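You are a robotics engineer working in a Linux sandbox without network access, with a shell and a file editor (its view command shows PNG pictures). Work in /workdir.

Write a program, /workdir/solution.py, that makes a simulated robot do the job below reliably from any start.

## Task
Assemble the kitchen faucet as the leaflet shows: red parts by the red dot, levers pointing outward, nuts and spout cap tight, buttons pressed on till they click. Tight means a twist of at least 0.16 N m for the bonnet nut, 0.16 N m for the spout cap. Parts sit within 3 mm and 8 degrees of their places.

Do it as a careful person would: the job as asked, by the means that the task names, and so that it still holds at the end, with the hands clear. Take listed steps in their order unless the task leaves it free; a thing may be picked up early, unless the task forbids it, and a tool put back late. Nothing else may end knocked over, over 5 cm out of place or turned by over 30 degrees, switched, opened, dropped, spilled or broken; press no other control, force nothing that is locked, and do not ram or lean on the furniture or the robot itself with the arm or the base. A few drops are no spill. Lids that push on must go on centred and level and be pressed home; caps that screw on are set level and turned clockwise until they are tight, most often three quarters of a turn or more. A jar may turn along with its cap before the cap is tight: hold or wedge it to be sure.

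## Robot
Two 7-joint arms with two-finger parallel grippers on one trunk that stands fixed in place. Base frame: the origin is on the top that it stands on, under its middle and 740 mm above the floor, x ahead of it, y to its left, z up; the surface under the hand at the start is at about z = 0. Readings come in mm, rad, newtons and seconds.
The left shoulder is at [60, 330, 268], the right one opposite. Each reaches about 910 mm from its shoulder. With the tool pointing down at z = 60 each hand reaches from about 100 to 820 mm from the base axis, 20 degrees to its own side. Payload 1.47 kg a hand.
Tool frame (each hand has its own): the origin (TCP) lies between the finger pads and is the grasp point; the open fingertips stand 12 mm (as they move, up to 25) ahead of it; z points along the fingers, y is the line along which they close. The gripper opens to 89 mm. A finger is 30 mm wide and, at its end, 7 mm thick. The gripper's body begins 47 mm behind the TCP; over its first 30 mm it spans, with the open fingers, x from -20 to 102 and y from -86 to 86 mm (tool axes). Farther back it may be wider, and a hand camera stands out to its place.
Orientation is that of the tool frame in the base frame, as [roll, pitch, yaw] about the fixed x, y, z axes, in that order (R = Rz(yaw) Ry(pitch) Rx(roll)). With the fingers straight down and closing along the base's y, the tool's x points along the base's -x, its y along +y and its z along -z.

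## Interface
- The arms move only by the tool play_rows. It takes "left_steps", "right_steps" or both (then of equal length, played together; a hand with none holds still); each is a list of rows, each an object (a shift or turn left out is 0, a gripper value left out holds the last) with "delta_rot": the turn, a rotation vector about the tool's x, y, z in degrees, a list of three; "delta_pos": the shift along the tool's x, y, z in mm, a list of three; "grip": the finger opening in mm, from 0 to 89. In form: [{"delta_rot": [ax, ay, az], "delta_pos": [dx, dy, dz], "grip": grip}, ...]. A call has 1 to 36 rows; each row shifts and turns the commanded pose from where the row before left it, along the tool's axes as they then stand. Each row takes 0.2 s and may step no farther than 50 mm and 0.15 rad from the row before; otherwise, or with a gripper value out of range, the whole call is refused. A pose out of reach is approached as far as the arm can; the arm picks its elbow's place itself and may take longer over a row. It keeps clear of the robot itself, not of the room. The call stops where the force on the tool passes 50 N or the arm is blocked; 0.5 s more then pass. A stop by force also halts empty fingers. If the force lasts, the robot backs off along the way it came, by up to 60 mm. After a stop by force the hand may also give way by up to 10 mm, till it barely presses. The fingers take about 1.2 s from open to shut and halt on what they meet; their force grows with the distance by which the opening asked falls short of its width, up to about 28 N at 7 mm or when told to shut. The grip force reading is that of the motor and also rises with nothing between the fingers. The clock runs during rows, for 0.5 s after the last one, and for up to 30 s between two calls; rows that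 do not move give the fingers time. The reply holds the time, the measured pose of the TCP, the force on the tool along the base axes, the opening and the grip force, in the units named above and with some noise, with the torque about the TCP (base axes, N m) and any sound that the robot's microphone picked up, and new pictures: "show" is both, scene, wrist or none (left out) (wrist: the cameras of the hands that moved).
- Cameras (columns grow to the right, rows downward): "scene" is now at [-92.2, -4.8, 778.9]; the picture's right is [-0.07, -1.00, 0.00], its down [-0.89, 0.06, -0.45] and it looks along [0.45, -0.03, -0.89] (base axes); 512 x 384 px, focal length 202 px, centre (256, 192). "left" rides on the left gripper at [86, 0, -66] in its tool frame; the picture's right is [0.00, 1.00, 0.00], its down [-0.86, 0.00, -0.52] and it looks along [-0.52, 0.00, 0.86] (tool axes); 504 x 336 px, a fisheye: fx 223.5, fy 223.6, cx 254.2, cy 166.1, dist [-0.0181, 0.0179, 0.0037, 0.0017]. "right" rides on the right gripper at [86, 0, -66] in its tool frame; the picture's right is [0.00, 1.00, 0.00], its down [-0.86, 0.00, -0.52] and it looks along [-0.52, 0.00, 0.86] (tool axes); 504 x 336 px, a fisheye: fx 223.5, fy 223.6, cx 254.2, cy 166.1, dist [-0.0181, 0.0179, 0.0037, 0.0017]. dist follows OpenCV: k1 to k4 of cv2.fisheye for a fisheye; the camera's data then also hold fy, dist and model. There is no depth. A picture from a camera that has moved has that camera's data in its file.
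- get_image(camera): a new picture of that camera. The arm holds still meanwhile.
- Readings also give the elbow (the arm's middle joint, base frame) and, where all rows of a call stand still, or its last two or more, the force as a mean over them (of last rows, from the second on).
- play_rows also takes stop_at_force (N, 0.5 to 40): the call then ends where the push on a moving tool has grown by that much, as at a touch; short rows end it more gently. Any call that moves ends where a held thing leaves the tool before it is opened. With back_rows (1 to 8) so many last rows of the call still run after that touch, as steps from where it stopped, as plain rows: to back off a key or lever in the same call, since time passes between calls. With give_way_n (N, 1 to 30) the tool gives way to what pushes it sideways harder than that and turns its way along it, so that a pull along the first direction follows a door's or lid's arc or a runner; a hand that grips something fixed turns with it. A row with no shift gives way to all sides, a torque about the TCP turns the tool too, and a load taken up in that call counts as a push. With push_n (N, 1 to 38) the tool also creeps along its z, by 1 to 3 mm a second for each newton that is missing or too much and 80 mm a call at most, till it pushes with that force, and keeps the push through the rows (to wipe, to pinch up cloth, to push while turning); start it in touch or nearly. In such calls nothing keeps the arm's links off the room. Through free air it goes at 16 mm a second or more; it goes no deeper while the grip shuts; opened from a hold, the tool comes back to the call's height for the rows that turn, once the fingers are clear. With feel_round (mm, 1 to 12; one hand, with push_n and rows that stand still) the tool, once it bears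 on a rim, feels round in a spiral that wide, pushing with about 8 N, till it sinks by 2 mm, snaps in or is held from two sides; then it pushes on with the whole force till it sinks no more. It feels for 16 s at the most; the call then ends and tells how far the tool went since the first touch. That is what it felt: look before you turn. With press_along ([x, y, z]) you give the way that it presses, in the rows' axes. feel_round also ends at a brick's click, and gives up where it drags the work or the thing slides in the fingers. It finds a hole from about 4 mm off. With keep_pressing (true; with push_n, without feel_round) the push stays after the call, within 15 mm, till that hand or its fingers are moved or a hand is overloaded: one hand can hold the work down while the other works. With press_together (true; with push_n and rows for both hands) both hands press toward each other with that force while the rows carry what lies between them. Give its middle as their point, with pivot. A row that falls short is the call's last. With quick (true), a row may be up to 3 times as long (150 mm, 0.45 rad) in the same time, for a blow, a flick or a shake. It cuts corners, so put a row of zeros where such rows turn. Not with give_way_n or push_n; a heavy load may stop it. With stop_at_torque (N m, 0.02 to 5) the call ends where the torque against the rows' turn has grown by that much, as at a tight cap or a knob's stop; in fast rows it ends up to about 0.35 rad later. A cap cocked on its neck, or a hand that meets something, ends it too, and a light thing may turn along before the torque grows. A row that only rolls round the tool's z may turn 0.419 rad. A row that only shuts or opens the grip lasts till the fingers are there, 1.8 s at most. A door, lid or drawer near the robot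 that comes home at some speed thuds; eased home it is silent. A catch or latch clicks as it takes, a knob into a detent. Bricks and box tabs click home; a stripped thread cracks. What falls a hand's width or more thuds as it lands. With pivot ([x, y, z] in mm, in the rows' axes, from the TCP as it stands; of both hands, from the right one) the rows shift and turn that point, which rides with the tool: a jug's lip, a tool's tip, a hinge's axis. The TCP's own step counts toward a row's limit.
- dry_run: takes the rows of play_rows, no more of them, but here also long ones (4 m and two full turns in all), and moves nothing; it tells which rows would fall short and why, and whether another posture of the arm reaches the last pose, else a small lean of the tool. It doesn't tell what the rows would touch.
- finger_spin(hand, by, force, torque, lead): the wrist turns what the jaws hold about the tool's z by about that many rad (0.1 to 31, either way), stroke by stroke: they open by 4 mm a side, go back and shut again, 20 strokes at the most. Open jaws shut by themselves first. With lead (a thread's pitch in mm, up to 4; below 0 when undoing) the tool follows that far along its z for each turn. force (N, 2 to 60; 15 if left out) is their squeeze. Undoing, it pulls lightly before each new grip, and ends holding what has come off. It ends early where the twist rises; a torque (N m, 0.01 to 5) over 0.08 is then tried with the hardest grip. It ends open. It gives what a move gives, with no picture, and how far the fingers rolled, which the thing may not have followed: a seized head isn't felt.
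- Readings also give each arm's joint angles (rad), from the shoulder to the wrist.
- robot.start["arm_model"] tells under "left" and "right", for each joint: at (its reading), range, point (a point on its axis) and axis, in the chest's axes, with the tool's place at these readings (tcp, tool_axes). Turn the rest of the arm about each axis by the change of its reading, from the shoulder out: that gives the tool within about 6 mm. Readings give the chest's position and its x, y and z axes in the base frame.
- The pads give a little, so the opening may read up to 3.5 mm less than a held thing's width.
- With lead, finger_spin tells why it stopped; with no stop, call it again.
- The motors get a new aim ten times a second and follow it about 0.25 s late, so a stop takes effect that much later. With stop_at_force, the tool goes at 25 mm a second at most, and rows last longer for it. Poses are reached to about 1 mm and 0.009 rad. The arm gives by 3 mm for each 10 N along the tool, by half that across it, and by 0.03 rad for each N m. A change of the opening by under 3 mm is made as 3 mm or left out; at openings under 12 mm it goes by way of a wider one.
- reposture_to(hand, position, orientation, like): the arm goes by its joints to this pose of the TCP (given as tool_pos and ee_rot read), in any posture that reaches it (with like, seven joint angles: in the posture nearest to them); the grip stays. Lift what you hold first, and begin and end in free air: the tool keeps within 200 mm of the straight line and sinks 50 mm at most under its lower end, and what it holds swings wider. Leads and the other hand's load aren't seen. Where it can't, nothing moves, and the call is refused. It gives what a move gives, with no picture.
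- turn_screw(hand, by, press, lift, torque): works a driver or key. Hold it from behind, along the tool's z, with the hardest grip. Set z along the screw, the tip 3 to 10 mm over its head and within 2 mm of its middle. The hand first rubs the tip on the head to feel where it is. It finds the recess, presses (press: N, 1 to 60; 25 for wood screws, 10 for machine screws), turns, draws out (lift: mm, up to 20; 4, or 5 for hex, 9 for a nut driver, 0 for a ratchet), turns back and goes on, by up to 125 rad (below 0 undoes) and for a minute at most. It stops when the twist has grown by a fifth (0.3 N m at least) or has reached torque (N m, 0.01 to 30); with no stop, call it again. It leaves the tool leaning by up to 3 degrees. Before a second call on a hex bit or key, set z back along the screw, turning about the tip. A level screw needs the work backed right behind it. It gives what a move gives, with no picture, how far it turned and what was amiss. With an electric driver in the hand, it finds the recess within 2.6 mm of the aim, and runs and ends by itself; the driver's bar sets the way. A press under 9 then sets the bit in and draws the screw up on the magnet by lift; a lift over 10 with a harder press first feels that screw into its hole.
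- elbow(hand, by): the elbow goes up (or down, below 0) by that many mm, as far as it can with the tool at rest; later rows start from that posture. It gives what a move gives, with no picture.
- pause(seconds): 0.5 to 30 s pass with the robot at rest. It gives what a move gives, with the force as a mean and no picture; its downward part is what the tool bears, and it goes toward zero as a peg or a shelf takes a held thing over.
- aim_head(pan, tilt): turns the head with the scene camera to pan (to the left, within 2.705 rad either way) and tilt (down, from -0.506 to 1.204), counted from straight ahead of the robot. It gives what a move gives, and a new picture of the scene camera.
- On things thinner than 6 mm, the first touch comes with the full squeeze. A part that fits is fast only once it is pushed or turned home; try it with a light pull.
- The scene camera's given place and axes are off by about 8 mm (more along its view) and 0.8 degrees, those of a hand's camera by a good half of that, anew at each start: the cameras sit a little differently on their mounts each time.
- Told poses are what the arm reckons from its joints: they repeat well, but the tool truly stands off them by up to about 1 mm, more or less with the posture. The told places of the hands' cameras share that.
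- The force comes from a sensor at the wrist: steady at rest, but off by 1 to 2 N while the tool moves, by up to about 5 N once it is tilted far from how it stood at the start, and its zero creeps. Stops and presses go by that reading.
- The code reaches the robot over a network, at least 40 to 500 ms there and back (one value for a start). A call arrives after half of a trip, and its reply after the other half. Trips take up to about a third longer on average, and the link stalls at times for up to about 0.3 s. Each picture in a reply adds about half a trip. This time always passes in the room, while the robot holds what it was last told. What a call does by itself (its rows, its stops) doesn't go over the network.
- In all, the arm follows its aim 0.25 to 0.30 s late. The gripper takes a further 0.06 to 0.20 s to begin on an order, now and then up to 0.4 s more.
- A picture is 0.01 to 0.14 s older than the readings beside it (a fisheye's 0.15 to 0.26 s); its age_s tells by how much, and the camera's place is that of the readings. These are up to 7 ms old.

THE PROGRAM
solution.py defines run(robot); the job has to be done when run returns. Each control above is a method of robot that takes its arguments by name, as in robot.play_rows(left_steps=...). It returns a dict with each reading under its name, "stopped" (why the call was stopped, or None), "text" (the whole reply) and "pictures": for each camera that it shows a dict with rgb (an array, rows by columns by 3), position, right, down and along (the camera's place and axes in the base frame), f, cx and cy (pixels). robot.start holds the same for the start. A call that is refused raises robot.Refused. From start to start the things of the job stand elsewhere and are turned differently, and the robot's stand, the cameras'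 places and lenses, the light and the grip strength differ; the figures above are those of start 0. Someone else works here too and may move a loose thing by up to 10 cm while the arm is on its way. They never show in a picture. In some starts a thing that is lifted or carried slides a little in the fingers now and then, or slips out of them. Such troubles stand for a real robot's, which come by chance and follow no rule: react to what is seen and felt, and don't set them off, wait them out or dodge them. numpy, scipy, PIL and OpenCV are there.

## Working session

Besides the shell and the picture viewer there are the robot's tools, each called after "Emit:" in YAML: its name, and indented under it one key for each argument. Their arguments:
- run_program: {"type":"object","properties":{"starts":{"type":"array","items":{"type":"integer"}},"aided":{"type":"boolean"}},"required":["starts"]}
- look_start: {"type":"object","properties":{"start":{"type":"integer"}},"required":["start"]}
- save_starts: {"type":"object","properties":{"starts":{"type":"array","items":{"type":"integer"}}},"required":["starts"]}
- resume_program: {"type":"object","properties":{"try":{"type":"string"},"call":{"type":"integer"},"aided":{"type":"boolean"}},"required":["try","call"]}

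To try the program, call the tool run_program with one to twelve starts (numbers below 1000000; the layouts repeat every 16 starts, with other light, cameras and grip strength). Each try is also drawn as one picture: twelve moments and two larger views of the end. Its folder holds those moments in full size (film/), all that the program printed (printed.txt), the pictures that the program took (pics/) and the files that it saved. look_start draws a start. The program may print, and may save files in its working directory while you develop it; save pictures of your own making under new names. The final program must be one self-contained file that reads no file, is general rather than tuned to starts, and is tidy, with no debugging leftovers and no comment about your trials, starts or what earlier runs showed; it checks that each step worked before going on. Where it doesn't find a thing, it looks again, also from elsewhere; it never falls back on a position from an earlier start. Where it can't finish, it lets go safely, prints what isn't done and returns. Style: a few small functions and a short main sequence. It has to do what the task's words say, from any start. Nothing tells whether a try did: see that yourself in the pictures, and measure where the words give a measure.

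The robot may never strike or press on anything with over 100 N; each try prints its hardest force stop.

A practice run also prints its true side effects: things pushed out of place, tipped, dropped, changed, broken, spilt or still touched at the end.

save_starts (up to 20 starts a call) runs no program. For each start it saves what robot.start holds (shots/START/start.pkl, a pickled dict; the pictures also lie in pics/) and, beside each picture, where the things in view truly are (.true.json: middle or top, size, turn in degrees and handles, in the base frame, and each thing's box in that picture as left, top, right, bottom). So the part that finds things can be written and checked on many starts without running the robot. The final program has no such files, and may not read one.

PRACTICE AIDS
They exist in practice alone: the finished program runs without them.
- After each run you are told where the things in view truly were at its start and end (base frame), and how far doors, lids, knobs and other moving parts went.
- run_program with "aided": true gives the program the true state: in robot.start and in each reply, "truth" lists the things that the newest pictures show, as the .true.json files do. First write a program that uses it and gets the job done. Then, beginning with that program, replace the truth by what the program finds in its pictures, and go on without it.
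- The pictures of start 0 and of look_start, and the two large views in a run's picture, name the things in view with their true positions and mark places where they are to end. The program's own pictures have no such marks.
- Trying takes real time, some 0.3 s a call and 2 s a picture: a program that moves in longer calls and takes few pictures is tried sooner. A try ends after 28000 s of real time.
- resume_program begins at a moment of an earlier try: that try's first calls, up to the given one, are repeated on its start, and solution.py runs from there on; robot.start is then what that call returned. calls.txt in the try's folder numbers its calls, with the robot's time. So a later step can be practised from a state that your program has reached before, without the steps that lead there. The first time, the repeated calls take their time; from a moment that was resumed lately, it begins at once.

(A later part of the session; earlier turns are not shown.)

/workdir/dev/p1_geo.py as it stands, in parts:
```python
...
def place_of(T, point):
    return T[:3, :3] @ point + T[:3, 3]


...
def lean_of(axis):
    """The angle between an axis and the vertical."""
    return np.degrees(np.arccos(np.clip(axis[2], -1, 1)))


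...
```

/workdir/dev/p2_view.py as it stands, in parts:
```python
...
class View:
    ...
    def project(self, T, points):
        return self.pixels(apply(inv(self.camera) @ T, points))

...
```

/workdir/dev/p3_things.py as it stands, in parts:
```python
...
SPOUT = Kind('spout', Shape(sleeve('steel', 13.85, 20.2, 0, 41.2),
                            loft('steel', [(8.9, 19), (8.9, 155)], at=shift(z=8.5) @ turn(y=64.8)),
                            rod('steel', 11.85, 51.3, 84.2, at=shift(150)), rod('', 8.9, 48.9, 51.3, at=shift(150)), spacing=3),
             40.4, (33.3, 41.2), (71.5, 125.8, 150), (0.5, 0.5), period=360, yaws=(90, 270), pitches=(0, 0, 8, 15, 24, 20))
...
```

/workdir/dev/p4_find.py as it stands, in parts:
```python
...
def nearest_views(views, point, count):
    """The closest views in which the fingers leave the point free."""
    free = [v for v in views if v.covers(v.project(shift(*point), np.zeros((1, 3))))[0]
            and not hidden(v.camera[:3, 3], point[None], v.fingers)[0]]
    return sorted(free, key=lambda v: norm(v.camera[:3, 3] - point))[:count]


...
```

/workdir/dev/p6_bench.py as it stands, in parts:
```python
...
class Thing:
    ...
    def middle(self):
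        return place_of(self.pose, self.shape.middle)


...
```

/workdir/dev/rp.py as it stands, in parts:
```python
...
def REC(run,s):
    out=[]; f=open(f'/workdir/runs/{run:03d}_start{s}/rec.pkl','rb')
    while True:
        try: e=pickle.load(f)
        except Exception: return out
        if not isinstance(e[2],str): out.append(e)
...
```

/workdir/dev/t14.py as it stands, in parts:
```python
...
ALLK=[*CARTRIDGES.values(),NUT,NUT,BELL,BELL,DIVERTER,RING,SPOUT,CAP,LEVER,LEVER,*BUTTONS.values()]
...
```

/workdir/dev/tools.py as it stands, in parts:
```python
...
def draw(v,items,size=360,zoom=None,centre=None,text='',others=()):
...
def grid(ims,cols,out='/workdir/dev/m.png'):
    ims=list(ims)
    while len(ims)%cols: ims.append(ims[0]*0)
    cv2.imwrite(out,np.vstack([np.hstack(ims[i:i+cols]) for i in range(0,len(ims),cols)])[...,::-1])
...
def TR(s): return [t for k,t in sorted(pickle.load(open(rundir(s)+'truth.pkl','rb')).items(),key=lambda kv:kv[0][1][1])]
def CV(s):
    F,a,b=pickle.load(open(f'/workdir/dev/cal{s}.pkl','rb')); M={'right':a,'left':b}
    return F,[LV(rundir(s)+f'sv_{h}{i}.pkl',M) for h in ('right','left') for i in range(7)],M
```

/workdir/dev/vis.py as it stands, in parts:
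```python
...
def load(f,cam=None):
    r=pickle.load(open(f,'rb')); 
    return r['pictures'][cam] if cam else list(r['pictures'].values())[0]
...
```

```bash
cd /workdir/dev; cat suffix.py hooks.py state.py exper.py lg rp.py ed.py
```

```text
# ======================================================================== dev harness
import pickle as _pk, time as _tm, sys as _sys, traceback as _tb, os as _os, resource as _rs
np.set_printoptions(precision=1, suppress=True, linewidth=220)
_LOG = None
_TAP = None


def log(*a):
    if _LOG:
        print(*a, file=_LOG, flush=True)


class _Tap:
    def __init__(s, robot):
        s.r, s.start, s.Refused, s.n, s.last, s.truth = robot, robot.start, robot.Refused, 0, robot.start, {}
        s.rec = open('rec.pkl', 'wb')
        s.keep('start', {}, robot.start)

    def keep(s, name, kw, rep):
        r = dict(rep)
        r['pictures'] = {k: {**p, 'rgb': cv2.imencode('.png', p['rgb'])[1]} for k, p in rep.get('pictures', {}).items() if k != 'scene' or s.n}
        _pk.dump((name, kw, r), s.rec); s.rec.flush()

    def __getattr__(s, name):
        def call(**kw):
            f, names = _sys._getframe(1), []
            while f:
                if f.f_code.co_name not in ('call', 'play', '<genexpr>', 'wrapped', 'run', '_run', '<module>', '<listcomp>', '<lambda>', '_tagged_look', '_resume', 'assemble') and 'solution' in f.f_code.co_filename + 'solution' * (f.f_globals is globals()): names.append(f.f_code.co_name)
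                f = f.f_back
            try:
                rep = getattr(s.r, name)(**kw)
            except s.Refused as e:
                log('REFUSED', name, e); _pk.dump((name, kw, str(e)), s.rec); raise
            s.n += 1
            s.keep(name, kw, rep)
            side = kw.get('hand') or ('left' if 'left_steps' in kw else 'right')
            opts = {k: v for k, v in kw.items() if 'steps' not in k and k != 'hand'}
            where = '>'.join(names[:3][::-1])
            if name == 'dry_run':
                if 'every row is in reach' not in rep['text']: log(f'   #{s.n} dry {side[0]} {where}: {rep["text"][:260]!r}')
                return rep
            s.last = rep
            if side + '_tool_pos' not in rep:
                log(f'#{s.n} {name} {opts}'); return rep
            extra = [l for l in rep['text'].split('\n') if not l.startswith(('left_', 'right_', 'time_s', 'chest', 'head pan', 'left joints', 'right joints')) and l.strip()]
            rows = kw.get(side + '_steps', [])
            e = rep[side + '_ee_rot']
            log(f'#{s.n} t={rep["time_s"]:.0f} {side[0].upper()} {where} {name if name != "play_rows" else len(rows)} {opts or ""} p={np.array(rep[side + "_tool_pos"])} yaw={np.degrees(e[2]):.0f} '
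                f'F={np.array(rep[side + "_ft_force"])} Tz={rep[side + "_torque"][2]} g={rep[side + "_finger_gap"]}', ' | '.join(extra)[:330])
            return rep
        return call


def _truth(name, near):
    name = {'red': 'hot', 'blue': 'cold'}.get(name.split()[0], '') + ' ' + name.split()[-1]
    T = [t for t in _TAP.last.get('truth', []) if all(w in t['name'] for w in name.split())]
    if not T:
        return ''
    t = min(T, key=lambda t: norm(np.array(t['centre']) - near))
    return f'truth {t["centre"]} yaw {t.get("yaw")} tilt {t.get("tilt")} err {near - t["centre"]}'


def _say(kind, T):
    m = place_of(T, kind.shape.middle)
    return f'{kind.name} at {m} yaw {heading(T[:3, 0]):.0f} lean {lean_of(T[:3, 2]):.0f} ' + _truth(kind.name, m)


def _wrap(owner, name, after=None, before=None):
    space = globals() if owner is None else None
    if (space is not None and name not in space) or (space is None and not hasattr(owner, name)):
        return
    f = space[name] if space is not None else getattr(owner, name)

    def wrapped(*a, **k):
        t = _tm.process_time()
        if before: before(*a, **k)
        r = f(*a, **k)
        try:
            log(f'  = {name} [{_tm.process_time() - t:.1f}s]', after(r, *a, **k) if after else '')
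        except Exception as e:
            log('  = ', name, 'log failed', repr(e))
        return r
    if space is not None: space[name] = wrapped
    else: setattr(owner, name, wrapped)


exec(open('/workdir/dev/state.py').read())
exec(open('/workdir/dev/hooks.py').read())
exec(open('/workdir/dev/exper.py').read())
_run = run


def run(robot):
    global _LOG, _TAP
    _LOG = open('log.txt', 'w')
    _TAP = _Tap(robot)
    try:
        if robot.start['time_s'] > 1:
            _resume(_TAP)
        else:
            (_experiment() or _run)(_TAP)
    except Exception:
        log(_tb.format_exc()); print(_tb.format_exc()[-900:])
    print('cpu', round(_tm.process_time()), 'mem', _rs.getrusage(0).ru_maxrss // 1024, 'calls', _TAP.n)
_wrap(Bench, 'find_faucet', lambda r, b: f'{untwist(b.faucet.pose)}')
_wrap(Bench, 'study_faucet', lambda r, b: f'{untwist(b.faucet.pose)} mounts {[untwist(a.mount) for a in b.arms]}')
_wrap(Bench, 'find_fixtures', lambda r, b: f'{[untwist(f.pose)[[0, 1, 5]] for f in b.fixtures]}')
_wrap(Bench, 'find_parts', lambda r, b, k: ''.join('\n      ' + _say(p.kind, p.pose) for p in b.parts))
_wrap(None, 'approach', lambda r, b, p, s: f'{r[0].side} polar {r[0].polar(p.pose @ r[1])} part in tool {inv(r[1])[:3, 3]}')
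_wrap(None, 'sight', lambda r, b, arm, p: _say(p.kind, p.pose) + f' merit {merit(p.shape, p.pose, [arm.view], b.faces(p.middle, p)):.2f}')
_wrap(None, 'check_hold', lambda r, arm, kind, held, view: f'held {r[:3, 3]} lean {lean_of(-r[:3, 2]):.1f} moved {untwist(inv(held) @ r)} merit {merit(kind.shape, view.tool @ r, [view]):.2f} ' + _say(kind, view.tool @ r))
_wrap(None, 'aim', lambda r, b, arm, kind, seat, held: f'goal {r[0][:3, 3]} part {place_of(r[0] @ r[1], np.zeros(3))}')
_wrap(None, 'lower', lambda r, arm, kind, goal: f'{r} above goal {arm.pose[:3, 3] - goal[:3, 3]}')
_wrap(None, 'inspect', lambda r, b, arm, kind, seat: f'off seat {untwist(inv(seat) @ r[0])} merit {r[1]:.2f} ' + _say(kind, b.faucet.pose @ r[0]))
_wrap(None, 'fit', before=lambda b, kind, seat: (log('======== FIT', kind.name, 'after call', _TAP.n), _dump(b, kind, seat)))
_look = Arm.look
def _tagged_look(arm, *a, **k):
    v = _look(arm, *a, **k); v.source = (_os.getcwd(), _TAP.n); return v
Arm.look = _tagged_look
import io as _io, glob as _gl, pickle as _pk, os as _os
def _consts():
    C = dict(FAUCET=FAUCET, RACK=RACK, STAND=STAND, LEAFLET=LEAFLET, TRUNK=TRUNK)
    for k, _ in steps(): C[k.name] = k; C[k.name + '.shape'] = k.shape
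    return C


def _dump(bench, kind=None, seat=None):
    names = {id(v): k for k, v in _consts().items()}
    def th(t): return None if t is None else (names.get(id(t.shape)) or vars(t.shape), t.pose, t.kind and t.kind.name, {k: v for k, v in vars(t).items() if k not in ('shape', 'pose', 'kind')})
    step = [i for i, (k, s) in enumerate(steps()) if k is kind and np.allclose(s, seat)]
    st = dict(time=_TAP.last['time_s'], n=_TAP.n, step=step, mounts={a.side: a.mount for a in bench.arms}, bias={a.side: a.bias for a in bench.arms},
              faucet=th(bench.faucet), fixtures=[th(t) for t in bench.fixtures], parts=[th(t) for t in bench.parts], views=[v.source for v in bench.views])
    _pk.dump(st, open(f'state_{_TAP.n}.pkl', 'wb'))


def _records(folder, cache={}):
    if folder not in cache:
        out, f = [], open(folder + '/rec.pkl', 'rb')
        while True:
            try: e = _pk.load(f)
            except Exception: break
            if not isinstance(e[2], str): out.append(e)
        cache[folder] = out
    return cache[folder]


def _view(source, mounts):
    r = _records(source[0])[source[1]][2]
    h, p = [(h, p) for h, p in r['pictures'].items() if h != 'scene'][0]
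    v = View({**p, 'rgb': cv2.imdecode(p['rgb'], 1)}, mounts[h], r[h + '_finger_gap'])
    v.source, v.hand, v.reply, v.n = source, h, r, source[1]
    return v


def _load(path, robot):
    st, C = _pk.load(open(path, 'rb')), _consts()
    def th(t):
        if isinstance(t[0], str): shape = C[t[0]]
        else: shape = Shape.__new__(Shape); vars(shape).update(t[0])
        thing = Thing(shape, t[1], t[2] and C[t[2]]); vars(thing).update(t[3]); return thing
    bench = Bench(robot)
    for a in bench.arms:
        a.mount[:], a.bias = st['mounts'][a.side], st['bias'][a.side]
        a.read({**robot.start, 'pictures': {}})
    bench.faucet, bench.fixtures, bench.parts = th(st['faucet']), [th(t) for t in st['fixtures']], [th(t) for t in st['parts']]
    bench.views = [_view(s, {a.side: a.mount for a in bench.arms}) for s in st['views']]
    return bench, st


def _resume(robot):
    path = open('/workdir/dev/resume.txt').read().strip()
    bench, st = _load(path, robot)
    log('resumed', path, st['time'], robot.start['time_s'])
    assemble(bench, steps()[st['step'][0]:])
def _startno(): return int(_os.getcwd().split('start')[-1])


def _map(robot):
    bench = Bench(robot); out = []
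    for arm in bench.arms:
        o = arm.outward
        bench.travel(arm, arm.unpolar(-20 * o, 370, 250, 0, 0, 180))
        def test(tag, T, high=200):
            up = shift(z=high - T[2, 3]) @ T
            poses = arm.arc(arm.pose, up, 60); n = len(poses); poses += line(up, T, 45)
            poses = poses[-36:]
            txt = robot.r.dry_run(**{arm.side + '_steps': arm.rows(poses)})['text']
            out.append((arm.side, tag, T, n, len(poses), txt))
        for r, b, roll in product(range(110, 260, 20), (-60, 0, 50), (60, 120, 180, 240, 300)):
            test(('near', r, b, roll), arm.unpolar(-b * o, r, 27, 0, 0, roll))
        if arm.side == 'left':
            continue
        for r in range(600, 780, 20):
            test(('far', r), arm.unpolar(20, r, 27, 0, 0, 180))
        for x, y, roll in product((70, 130, 190, 250, 310, 370), (-60, 0, 60, 120, 180, 240), (60, 120, 180, 240, 300)):
            b, r = arm.polar(shift(x, y))[:2]
            test(('cross', x, y, roll), arm.unpolar(b, r, 27, 0, 0, roll))
        for r, lean, d, up in product((130, 200, 300, 400, 500, 600), (25, 45, 60), range(0, 360, 45), (1, -1)):
            if up < 0 and lean > 30: continue
            T = arm.base @ turn(z=10) @ shift(r, 0, 27) @ turn(z=d) @ turn(y=lean) @ turn(z=0 if up < 0 else 180) @ DOWN
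            if abs(arm.polar(T)[5] - 180) < 150: test(('lean', r, lean, d, up), T)
    _pk.dump(out, open('map.pkl', 'wb'))


def _drops(robot):
    bench, todo = Bench(robot), steps()
    bench.survey(); bench.find_faucet(); bench.find_fixtures(); bench.study_faucet()
    bench.find_parts([kind for kind, _ in todo])
    rng = np.random.default_rng(_startno())
    for kind, seat in todo:
        try:
            arm, held = fetch(bench, kind, bench.faucet.pose @ seat)
            seat = min(seatings(kind, seat), key=lambda T: arm.strain(bench.faucet.pose @ T @ inv(held)))
            goal = shift(z=kind.clear - kind.seated) @ bench.faucet.pose @ seat @ inv(held)
            way = route(arm, goal, hand_boxes(arm.gap, apply(held, kind.shape.points)), bench.points())
            k = rng.integers(len(way) * 0.75)
            rows = arm.rows(way[:36])
            for row in rows[k:]: row['grip'] = kind.width + 20
            arm.call('play_rows', **{arm.side + '_steps': rows})
            log('DROPPED', kind.name, way[k][:3, 3])
            arm.grip(kind.width + 20)
        except Exception as e:
            log('exp trouble', repr(e))
            for arm in bench.arms:
                if arm.pose[2, 3] < 200: arm.grip(arm.gap + 15); arm.move(arm.pose @ shift(z=-40), 15)
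    bench.parts = []
    bench.survey(); _dump(bench)
    things = {}
    for v in bench.views:
        for t in _records(v.source[0])[v.source[1]][2]['truth']: things[t['name'], tuple(np.round(np.array(t['centre']) / 8))] = t
    near = []
    for t in sorted(things.values(), key=lambda t: t['centre'][1]):
        log('LIES', t)
        if 'leaflet' in t['name'] or t['centre'][2] < -20 or any(norm(np.subtract(t['centre'], n[0]['centre'])) < 5 for n in near): continue
        P = shift(*t['centre']); arm = min(bench.arms, key=lambda a: a.strain(a.unpolar(*a.polar(P)[:2], 100, 0, 0, 180)) + a.polar(P)[1] / 100)
        bearing, radius = arm.polar(P)[:2]; got = []
        for roll in 70, 180, 290:
            for h in 115, 150, 185:
                T = arm.unpolar(bearing, max(radius, 230), h, 0, 0, roll)
                try:
                    if clearance(T, hand_boxes(89), bench.points()) > 25 and bench.travel(arm, T, opening=89):
                        got.append(arm.look().source); break
                except Trouble as e: log(e)
        near.append((t, got))
    _pk.dump(near, open('near.pkl', 'wb'))


def _experiment():
    s = _startno()
    return _map if s == 1584 else _drops if 1600 <= s < 1700 else None
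#!/bin/bash
# usage: lg run start [grep -v pattern]
cat /workdir/runs/$1_start$2/log.txt | grep -v -E "survey>|>park|study_faucet>" | cut -c1-${3:-230}
"""replay helpers"""
from tools import *
def REC(run,s):
    out=[]; f=open(f'/workdir/runs/{run:03d}_start{s}/rec.pkl','rb')
    while True:
        try: e=pickle.load(f)
        except Exception: return out
        if not isinstance(e[2],str): out.append(e)
def RV(rec,n,M):
    r=rec[n][2]; h,p=[(h,p) for h,p in r['pictures'].items() if h!='scene'][0]
    v=View({**p,'rgb':cv2.imdecode(p['rgb'],1)},M[h],r[h+'_finger_gap']); v.hand=h; v.reply=r; v.n=n; return v
def TRU(rec,n,word): return [t for t in rec[n][2].get('truth',[]) if word in t['name']]
exec(open('/workdir/dev/state.py').read())
class FakeRobot:
    def __init__(s,folder,n=0): s.start={**_records(folder)[n][2],'pictures':{}}
def ST(run,s,n=None):
    folder=f'/workdir/runs/{run:03d}_start{s}'
    ns=sorted(int(f.split('_')[-1][:-4]) for f in glob.glob(folder+'/state_*.pkl'))
    n=ns[-1] if n is None else max(k for k in ns if k<=n)
    b,st=_load(f'{folder}/state_{n}.pkl',FakeRobot(folder,n)); b.M={a.side:a.mount for a in b.arms}; b.folder=folder
    b.V=lambda k:_view((folder,k),b.M)
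    return b
def sub(f,a,b,n=1):
    p=open('/workdir/dev/'+f).read()
    assert p.count(a)>=1 and (n==0 or p.count(a)==n),(f,a,p.count(a))
    open('/workdir/dev/'+f,'w').write(p.replace(a,b))
def func(f,name,new,indent=''):
    """replace def/class name by new text"""
    import re
    p=open('/workdir/dev/'+f).read()
    m=re.search(rf'^{indent}(def|class) {name}\b.*\n(({indent}[ ].*)?\n)*',p,re.M); assert m,(f,name)
    tail=len(m.group(0))-len(m.group(0).rstrip('\n'))
    open('/workdir/dev/'+f,'w').write(p[:m.start()]+(new.strip('\n')+'\n'*tail if new else '')+p[m.end():])
```

```bash
cd /workdir/dev; cat tools.py t14.py t16.py; python3 - <<'E'
from tools import *
for s in range(16):
    T=TR(s)
    T=T.values() if isinstance(T,dict) else T
    print(s,' | '.join(f"{t['name'][:14]} {np.round(t['centre']).astype(int).tolist()} y{t.get('yaw')} t{t.get('tilt')}" for t in T if 'spout' in t['name'] and 'cap' not in t['name'] or (t.get('tilt') or 0)>3))
print([ (t['name']) for t in T])
E
```

```text
import pickle,glob,time,sys
for f in ('p1_geo','p2_view','p3_things','p4_find','p5_arm','p6_bench','p7_take','p8_fit'): exec(open(f'/workdir/dev/{f}.py').read())
np.set_printoptions(precision=2,suppress=True,linewidth=200)
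def mount(x): return twist(np.r_[x[:3],np.degrees(np.array(x[3:])/100)])
M0=pickle.load(open('/workdir/dev/M0.pkl','rb'))
def LV(f,M=M0):
    r=pickle.load(open(f if f[0]=='/' else f'/workdir/runs/{f}.pkl','rb')); h,p=list(r['pictures'].items())[0]
    v=View(p,M[h],r.get(h+'_finger_gap',89)); v.hand=h; v.reply=r; return v
def draw(v,items,size=360,zoom=None,centre=None,text='',others=()):
    pts=[v.project(T,v.outline(s,T,others)[:,0]) for s,T in items]
    allp=np.concatenate(pts) if pts else np.zeros((0,2))
    if centre is None: centre=(allp.min(0)+allp.max(0))/2 if len(allp) else np.array([252,168])
    if zoom is None: zoom=min(8,size/(np.ptp(allp,axis=0).max()+16)) if len(allp) else 1
    w,h=(size,size) if np.isscalar(size) else size
    A=np.array([[-zoom,0,w/2+zoom*centre[0]],[0,-zoom,h/2+zoom*centre[1]]])
    im=cv2.warpAffine(np.ascontiguousarray(v.picture['rgb']),A,(w,h),flags=cv2.INTER_CUBIC)
    for u in allp@A[:,:2].T+A[:,2]: cv2.circle(im,(int(u[0]*16),int(u[1]*16)),12,(0,255,0),-1,cv2.LINE_AA,4)
    cv2.putText(im,text,(3,14),0,0.45,(255,255,0),1)
    return im
def grid(ims,cols,out='/workdir/dev/m.png'):
    ims=list(ims)
    while len(ims)%cols: ims.append(ims[0]*0)
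    cv2.imwrite(out,np.vstack([np.hstack(ims[i:i+cols]) for i in range(0,len(ims),cols)])[...,::-1])
def dimfit(make,d0,groups,sig=1.5,reaches=(3,2,1.5,1.2),cams=None):
    """make(d)->list of lofts; groups: list of [T,views,spread]; cams: dict hand->mount to be refined"""
    keys=list(d0); d=dict(d0); keys=[k for k in keys if not k.startswith('_')]
    for reach in reaches:
        S=Shape(*make(d)); rows=[]
        dS=[]
        for k in keys:
            dS.append(Shape(*make({**d,k:d[k]+1e-5})).edges)
            if dS[-1].shape!=S.edges.shape: dS[-1]=Shape(*make({**d,k:d[k]-1e-5})).edges; dS[-1]=2*S.edges-dS[-1]
        D=np.array([(e[:,0]-S.edges[:,0])/1e-5 for e in dS]).reshape(len(keys),-1,3)
        from scipy.spatial import cKDTree
        tree=cKDTree(S.edges[:,:2].reshape(-1,6))
        obs=[]
        for g,(T,views,spread) in enumerate(groups):
            for v in views:
                e=v.outline(S,T); idx=tree.query(e.reshape(-1,6))[1]
                obs.append((g,v,e,D[:,idx],nearest_edges(v,T,e,reach)))
        nk=len(keys); hands=list(cams or [])
        base={h:cams[h].copy() for h in hands}
        def poses(x): return [shift(*T[:3,3])@twist(x[nk+6*g:nk+6*g+6]*np.array(s))@shift(*-T[:3,3])@T for g,(T,_,s) in enumerate(groups)]
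        def f(x):
            Ts=poses(x); out=[x*0.3]
            for i,h in enumerate(hands): cams[h][:]=base[h]@twist(x[len(x)-6*i-6:len(x)-6*i]*[3,3,3,.5,.5,.5])
            for g,v,e,Dg,(uv,n,w) in obs:
                m=((v.project(Ts[g],e[:,0]+np.tensordot(x[:nk]*sig,Dg,1))-uv)*n).sum(1)
                out.append(m*np.sqrt(w/(1+abs(m)*4/reach)**1.5))
            return np.concatenate(out)
        x=least_squares(f,np.zeros(nk+6*len(groups)+6*len(hands)),max_nfev=10).x; f(x)
        for k,dx in zip(keys,x): d[k]+=dx*sig
        for g,T in zip(groups,poses(x)): g[0]=T
    print({k:round(float(v),2) for k,v in d.items()})
    return Shape(*make(d))
def rundir(s): return f'/workdir/runs/{"007" if s<4 else "008"}_start{s}/'
def SV(s):
    M={'left':np.eye(4),'right':np.eye(4)}
    return [LV(rundir(s)+f'sv_{h}{i}.pkl',M) for h in ('right','left') for i in range(7)]
def TR(s): return [t for k,t in sorted(pickle.load(open(rundir(s)+'truth.pkl','rb')).items(),key=lambda kv:kv[0][1][1])]
def CV(s):
    F,a,b=pickle.load(open(f'/workdir/dev/cal{s}.pkl','rb')); M={'right':a,'left':b}
    return F,[LV(rundir(s)+f'sv_{h}{i}.pkl',M) for h in ('right','left') for i in range(7)],M
from tools import *
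class FB(Bench):
    def __init__(s): s.trunk,s.faucet=Thing(TRUNK,np.eye(4)),None; s.fixtures,s.parts,s.views=[],[],[]
ALLK=[*CARTRIDGES.values(),NUT,NUT,BELL,BELL,DIVERTER,RING,SPOUT,CAP,LEVER,LEVER,*BUTTONS.values()]
if __name__=='__main__':
  for s in map(int,sys.argv[1:]):
    b=FB(); F,b.views,M=CV(s); b.faucet=Thing(FAUCET,F); t=time.time(); tr=TR(s)
    b.find_fixtures(); t1=time.time(); b.find_parts(ALLK); line=f'{s} fix {len(b.fixtures)} parts {len(b.parts)} t {t1-t:.0f} {time.time()-t1:.0f}'
    for p in b.parts:
        near=min(tr,key=lambda t:norm(t['centre']-p.middle)); d=norm(near['centre']-p.middle)
        if d>2.5 or p.kind.name.replace('red','hot').replace('blue','cold') not in near['name']: line+=f' | {p.kind.name} {near["name"]} {d:.1f} {lean_of(p.pose[:3,2]):.0f}'
    print(line,flush=True); pickle.dump(([(f.pose,[LEAFLET,RACK,STAND].index(f.shape)) for f in b.fixtures],[(p.pose,ALLK.index(p.kind)) for p in b.parts]),open(f'world{s}.pkl','wb'))
from t14 import *
class FA(Arm):
    def __init__(s,side): s.side,s.outward=side,1 if side=='left' else -1; s.base=shift(60,330*s.outward)
for s in map(int,sys.argv[1:]):
    b=FB(); b.arms=FA('right'),FA('left'); b.faucet=Thing(FAUCET,pickle.load(open(f'cal{s}.pkl','rb'))[0])
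    fx,ps=pickle.load(open(f'world{s}.pkl','rb'))
    b.fixtures=[Thing([LEAFLET,RACK,STAND][i],T) for T,i in fx]; b.parts=[Thing(ALLK[i].shape,T,ALLK[i]) for T,i in ps]
    out=f'{s}:'; t=time.time()
    for kind,seat in steps():
        P=[p for p in b.parts if p.kind is kind]
        if not P: out+=f' NO {kind.name}'; continue
        seat=b.faucet.pose@seat; p=min(P,key=lambda p:norm(p.middle-seat[:3,3]))
        G=grasps(b,p,seat,(0,)); tag=''
        if not G: G=grasps(b,p,seat,(-15,15,-25,25,-35,35,-45,45,-55,55)); tag='LEAN'
        if G:
            arm,g,o=G[0]; q=arm.polar(p.pose@g); st=arm.strain(p.pose@g); room=room_for(p,g,b.points(p))[0]; off=inv(g)[0,3]
            if tag or st>3 or room<4.4 or abs(off)>1: out+=f'\n   {kind.name} {p.middle[:2].round()} {tag} n={len(G)} {arm.side} r={q[1]:.0f} lean={norm(q[3:5]):.0f} roll={q[5]:.0f} strain={st:.1f} room={room:.1f} off={off:.0f}'
        else: out+=f'\n   {kind.name} {p.middle.round()} NONE'
        b.parts.remove(p)
    print(out,f' [{time.time()-t:.0f}s]',flush=True)
0 swivel spout [375, -396, 29] y144.0 t15
1 swivel spout [509, -385, 24] y174.0 t20
2 swivel spout [343, -517, 25] y-43.0 t23
3 swivel spout [440, -372, 25] y-141.0 t22
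4 swivel spout [475, -229, 24] y-69.0 t20
5 swivel spout [438, -330, 55] y-10.0 t0
6 swivel spout [495, -382, 31] y64.0 t25
7 swivel spout [352, -511, 24] y171.0 t20
8 swivel spout [505, -537, 24] y169.0 t20
9 swivel spout [443, -446, 25] y-77.0 t22
10 swivel spout [345, -363, 24] y155.0 t20
11 swivel spout [443, -435, 22] y-132.0 t79
12 swivel spout [444, -559, 29] y-121.0 t15
13 swivel spout [338, -430, 55] y-10.0 t0
14 swivel spout [503, -328, 43] y-131.0 t1
15 swivel spout [487, -556, 24] y-51.0 t20
['swivel spout', 'lever handle', 'spout cap', 'hot button', 'cold button', 'lever handle', 'leaflet', 'spray diverter', 'bonnet nut', 'bonnet nut', 'bell cover', 'bell cover', 'bearing ring', 'hot cartridge', 'cold cartridge']
```

```bash
cd /workdir/dev; cat > t22.py <<'E'
from t14 import *
ims=[]
for s in (11,14,2,5):
    F,V,M=CV(s); fx,ps=pickle.load(open(f'world{s}.pkl','rb'))
    T=[T for T,i in ps if ALLK[i] is SPOUT][0]
    for v in nearest_views(V,place_of(T,SPOUT.shape.middle),3):
        c=v.project(T,SPOUT.shape.middle[None])[0]
        ims.append(draw(v,[],size=(420,300),zoom=2.2,centre=c,text=f'{s} lean {lean_of(T[:3,2]):.0f}'))
grid(ims,3)
E
python3 t22.py
```

```text
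(no output)
```

View /workdir/dev/m.png

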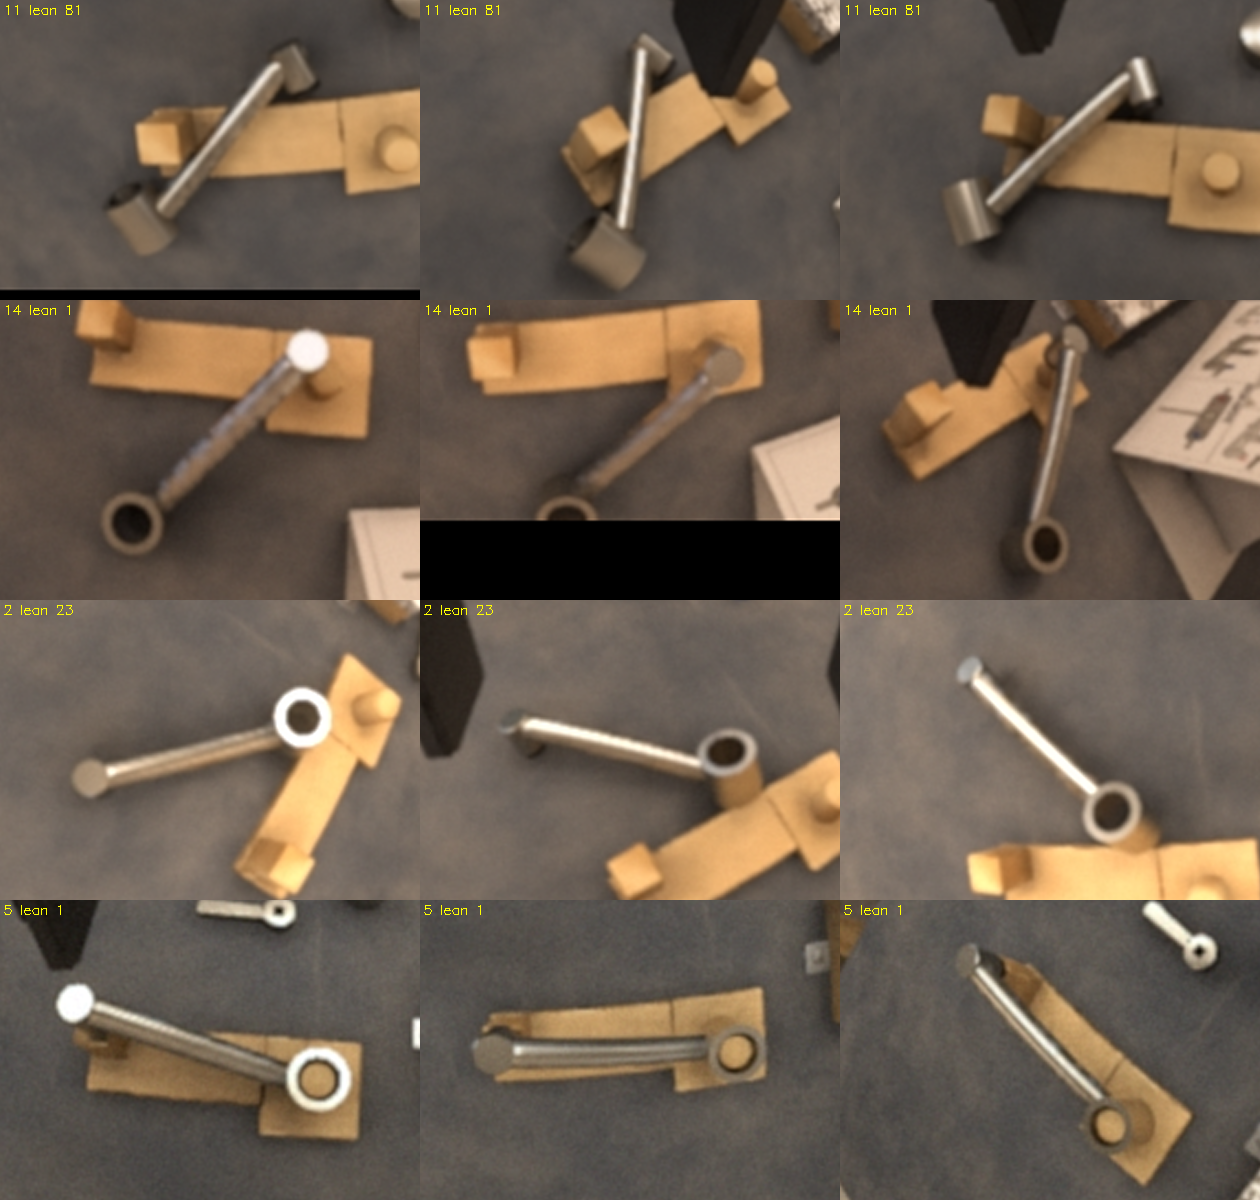

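```bash
cd /workdir/dev; (python3 t14.py 0 1 2 3 4 5 6 7 > o1.txt 2>&1 &) ; python3 - <<'E'
from rp import *
rec=REC(21,0)
for n,(name,kw,r) in enumerate(rec):
    if 'snap' in r.get('text',''):
        print(n,[k for k in r if not k.startswith(('left','right'))], r['stopped'], [l for l in r['text'].split('\n') if 'snap' in l]); break
for s in (5,9):
  for n,(name,kw,r) in enumerate(REC(22,s)):
    if 'left the tool' in r.get('text',''):
        print(s,n,r['stopped'],r['left_finger_gap'],r['right_finger_gap'],r['left_tool_pos'],r['right_tool_pos'],[l for l in r['text'].split('\n') if 'heard' in l])
E
for r in 021_start0 021_start1 021_start3 021_start6 022_start4; do grep -E "inspect \[" /workdir/runs/$r/log.txt | grep -E "spout|lever|cap" | cut -c1-220; done; python3 t14.py 8 9 10 11 12 13 14 15; cat o1.txt
```

```text
616 ['stopped', 'text', 'time_s', 'chest position', 'chest axes', 'head pan, tilt', 'heard', 'stopped in row 22 (right hand)', 'truth', 'pictures'] stopped in row 22 (right hand): the force on the tool changed by as much as was asked; the commanded pose now lies on the row's line, as far along as the tool got ['heard: snap']
5 115 stopped in row 3 (left hand): the held thing left the tool; the commanded pose is now the measured one 0.0 88.8 [244.0, 290.3, 104.1] [94.9, -699.4, 342.6] []
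5 333 stopped in row 4 (left hand): the held thing left the tool; the commanded pose is now the measured one 33.5 88.8 [506.6, 434.5, 93.7] [91.8, -698.3, 336.9] []
5 544 stopped in row 5 (right hand): the held thing left the tool; the commanded pose is now the measured one 69.9 0.0 [91.7, 698.8, 341.5] [314.4, -293.1, 95.8] []
9 141 stopped in row 5 (right hand): the held thing left the tool; the commanded pose is now the measured one 70.0 0.0 [89.2, 696.1, 341.1] [188.2, -120.5, 93.5] []
9 329 stopped in row 6 (left hand): the held thing left the tool; the commanded pose is now the measured one 22.4 70.4 [316.6, 113.1, 196.3] [91.0, -697.7, 340.9] ['heard: thud']
  = inspect [0.3s] off seat [ 0.5  3.1 -7.4  0.   0.  -2.7] merit 0.51 spout at [328.5 -50.5 106.2] yaw 178 lean 0 truth [328.0, -50.0, 111.0] yaw -90.0 tilt 4 err [ 0.5 -0.5 -4.8]
  = inspect [0.2s] off seat [-0.5 -0.1 -4.2  0.   0.  -0. ] merit 0.51 cap at [400.  -49.8 123.2] yaw 120 lean 0 truth [400.0, -50.0, 128.0] yaw 161.0 tilt 0 err [ 0.   0.2 -4.8]
  = inspect [0.2s] off seat [ 0.3 -0.1  0.8  0.   0.  -1.3] merit 0.53 lever at [400.5  79.  110.9] yaw 89 lean 0 truth [401.0, 78.0, 109.0] yaw 89.0 tilt 7 err [-0.5  1.   1.9]
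  = inspect [0.2s] off seat [0.5 0.3 1.4 0.  0.  0.2] merit 0.55 lever at [ 400.  -178.2  111.4] yaw -90 lean 0 truth [400.0, -179.0, 108.0] yaw -90.0 tilt 7 err [0.  0.8 3.4]
  = inspect [0.3s] off seat [ 0.4  3.  -7.1  0.   0.  -2.9] merit 0.57 spout at [328.6 -51.  106.5] yaw 178 lean 0 truth [328.0, -50.0, 111.0] yaw -90.0 tilt 4 err [ 0.6 -1.  -4.5]
  = inspect [0.2s] off seat [-0.4 -0.6 -4.   0.   0.  -0. ] merit 0.46 cap at [400.5 -50.3 123.5] yaw 120 lean 0 truth [400.0, -50.0, 128.0] yaw -46.0 tilt 0 err [ 0.5 -0.3 -4.5]
  = inspect [0.2s] off seat [ 0.  -0.  -2.1  0.   0.   0.3] merit 0.53 lever at [399.6  77.9 108. ] yaw 90 lean 0 truth [400.0, 79.0, 108.0] yaw 90.0 tilt 7 err [-0.4 -1.1 -0. ]
  = inspect [0.2s] off seat [ 0.2 -0.   1.5  0.   0.   0.8] merit 0.50 lever at [ 400.2 -178.6  111.5] yaw -89 lean 0 truth [400.0, -179.0, 109.0] yaw -90.0 tilt 7 err [0.2 0.4 2.5]
  = inspect [0.3s] off seat [ 0.2  3.  -6.4  0.   0.  -2.1] merit 0.56 spout at [328.7 -51.9 107.2] yaw 179 lean 0 truth [328.0, -51.0, 111.0] yaw -89.0 tilt 4 err [ 0.7 -0.9 -3.8]
  = inspect [0.2s] off seat [-0.   0.6  0.1  0.   0.  -0. ] merit 0.47 cap at [399.5 -50.8 127.6] yaw 150 lean 0 truth [400.0, -50.0, 128.0] yaw -142.0 tilt 0 err [-0.5 -0.8 -0.4]
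  = inspect [0.3s] off seat [-0.2 -0.4 -1.   0.   0.   0.8] merit 0.59 lever at [400.   77.7 109. ] yaw 91 lean 0 truth [400.0, 78.0, 109.0] yaw 90.0 tilt 2 err [-0.  -0.3  0. ]
  = inspect [0.3s] off seat [0.5 0.5 2.  0.  0.  0.6] merit 0.55 lever at [ 400.4 -179.   112. ] yaw -89 lean 0 truth [401.0, -179.0, 108.0] yaw -90.0 tilt 7 err [-0.6  0.   4. ]
  = inspect [0.3s] off seat [ 0.8  3.9 -7.1  0.   0.  -3.1] merit 0.56 spout at [328.7 -51.1 106.5] yaw 178 lean 0 truth [328.0, -50.0, 111.0] yaw -90.0 tilt 4 err [ 0.7 -1.1 -4.5]
  = inspect [0.2s] off seat [ 0.2  0.7 -0.4  0.   0.  -0. ] merit 0.47 cap at [399.7 -50.3 127.1] yaw 150 lean 0 truth [400.0, -50.0, 128.0] yaw -38.0 tilt 0 err [-0.3 -0.3 -0.9]
  = inspect [0.3s] off seat [-0.1 -0.2 -1.7  0.   0.  -0.4] merit 0.57 lever at [400.7  78.2 108.4] yaw 90 lean 0 truth [401.0, 79.0, 109.0] yaw 89.0 tilt 3 err [-0.3 -0.8 -0.6]
  = inspect [0.2s] off seat [ 0.3  0.2  1.6  0.   0.  -0.3] merit 0.61 lever at [ 400.1 -178.3  111.6] yaw -90 lean 0 truth [400.0, -179.0, 109.0] yaw -90.0 tilt 7 err [0.1 0.7 2.6]
  = inspect [0.3s] off seat [ 0.9  4.1 -7.8  0.   0.  -4.2] merit 0.54 spout at [328.4  45.3 105.8] yaw 179 lean 0 truth [328.0, 49.0, 111.0] yaw -89.0 tilt 3 err [ 0.4 -3.7 -5.2]
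  = inspect [0.2s] off seat [ 0.3 -0.   0.1  0.   0.  -0. ] merit 0.56 cap at [399.9  48.8 127.6] yaw 105 lean 0 truth [400.0, 50.0, 128.0] yaw 35.0 tilt 0 err [-0.1 -1.2 -0.4]
  = inspect [0.3s] off seat [-0.2  1.  -1.6  0.   0.  -1.8] merit 0.59 lever at [400.  176.5 108.4] yaw 88 lean 0 truth [399.0, 178.0, 109.0] yaw 91.0 tilt 7 err [ 1.  -1.5 -0.6]
  = inspect [0.2s] off seat [0.7 0.2 1.4 0.  0.  1.5] merit 0.52 lever at [400.7 -80.4 111.4] yaw -89 lean 0 truth [401.0, -79.0, 108.0] yaw -90.0 tilt 7 err [-0.3 -1.4  3.4]
8 fix 3 parts 14 t 6 25
9 fix 3 parts 14 t 6 26
10 fix 3 parts 14 t 6 35 | lever bell cover 128.1 97
11 fix 3 parts 14 t 6 44
12 fix 3 parts 14 t 6 28
13 fix 3 parts 14 t 6 27
14 fix 3 parts 14 t 6 27
15 fix 3 parts 14 t 6 26
0 fix 3 parts 14 t 6 26
1 fix 3 parts 14 t 6 33 | spout swivel spout 3.4 20 | lever hot cartridge 187.9 87
2 fix 3 parts 14 t 6 27 | spout swivel spout 3.5 23
3 fix 3 parts 14 t 6 28
4 fix 3 parts 14 t 6 28
5 fix 3 parts 14 t 6 27
6 fix 3 parts 14 t 6 28
7 fix 3 parts 14 t 6 25 | spout swivel spout 2.8 20
```

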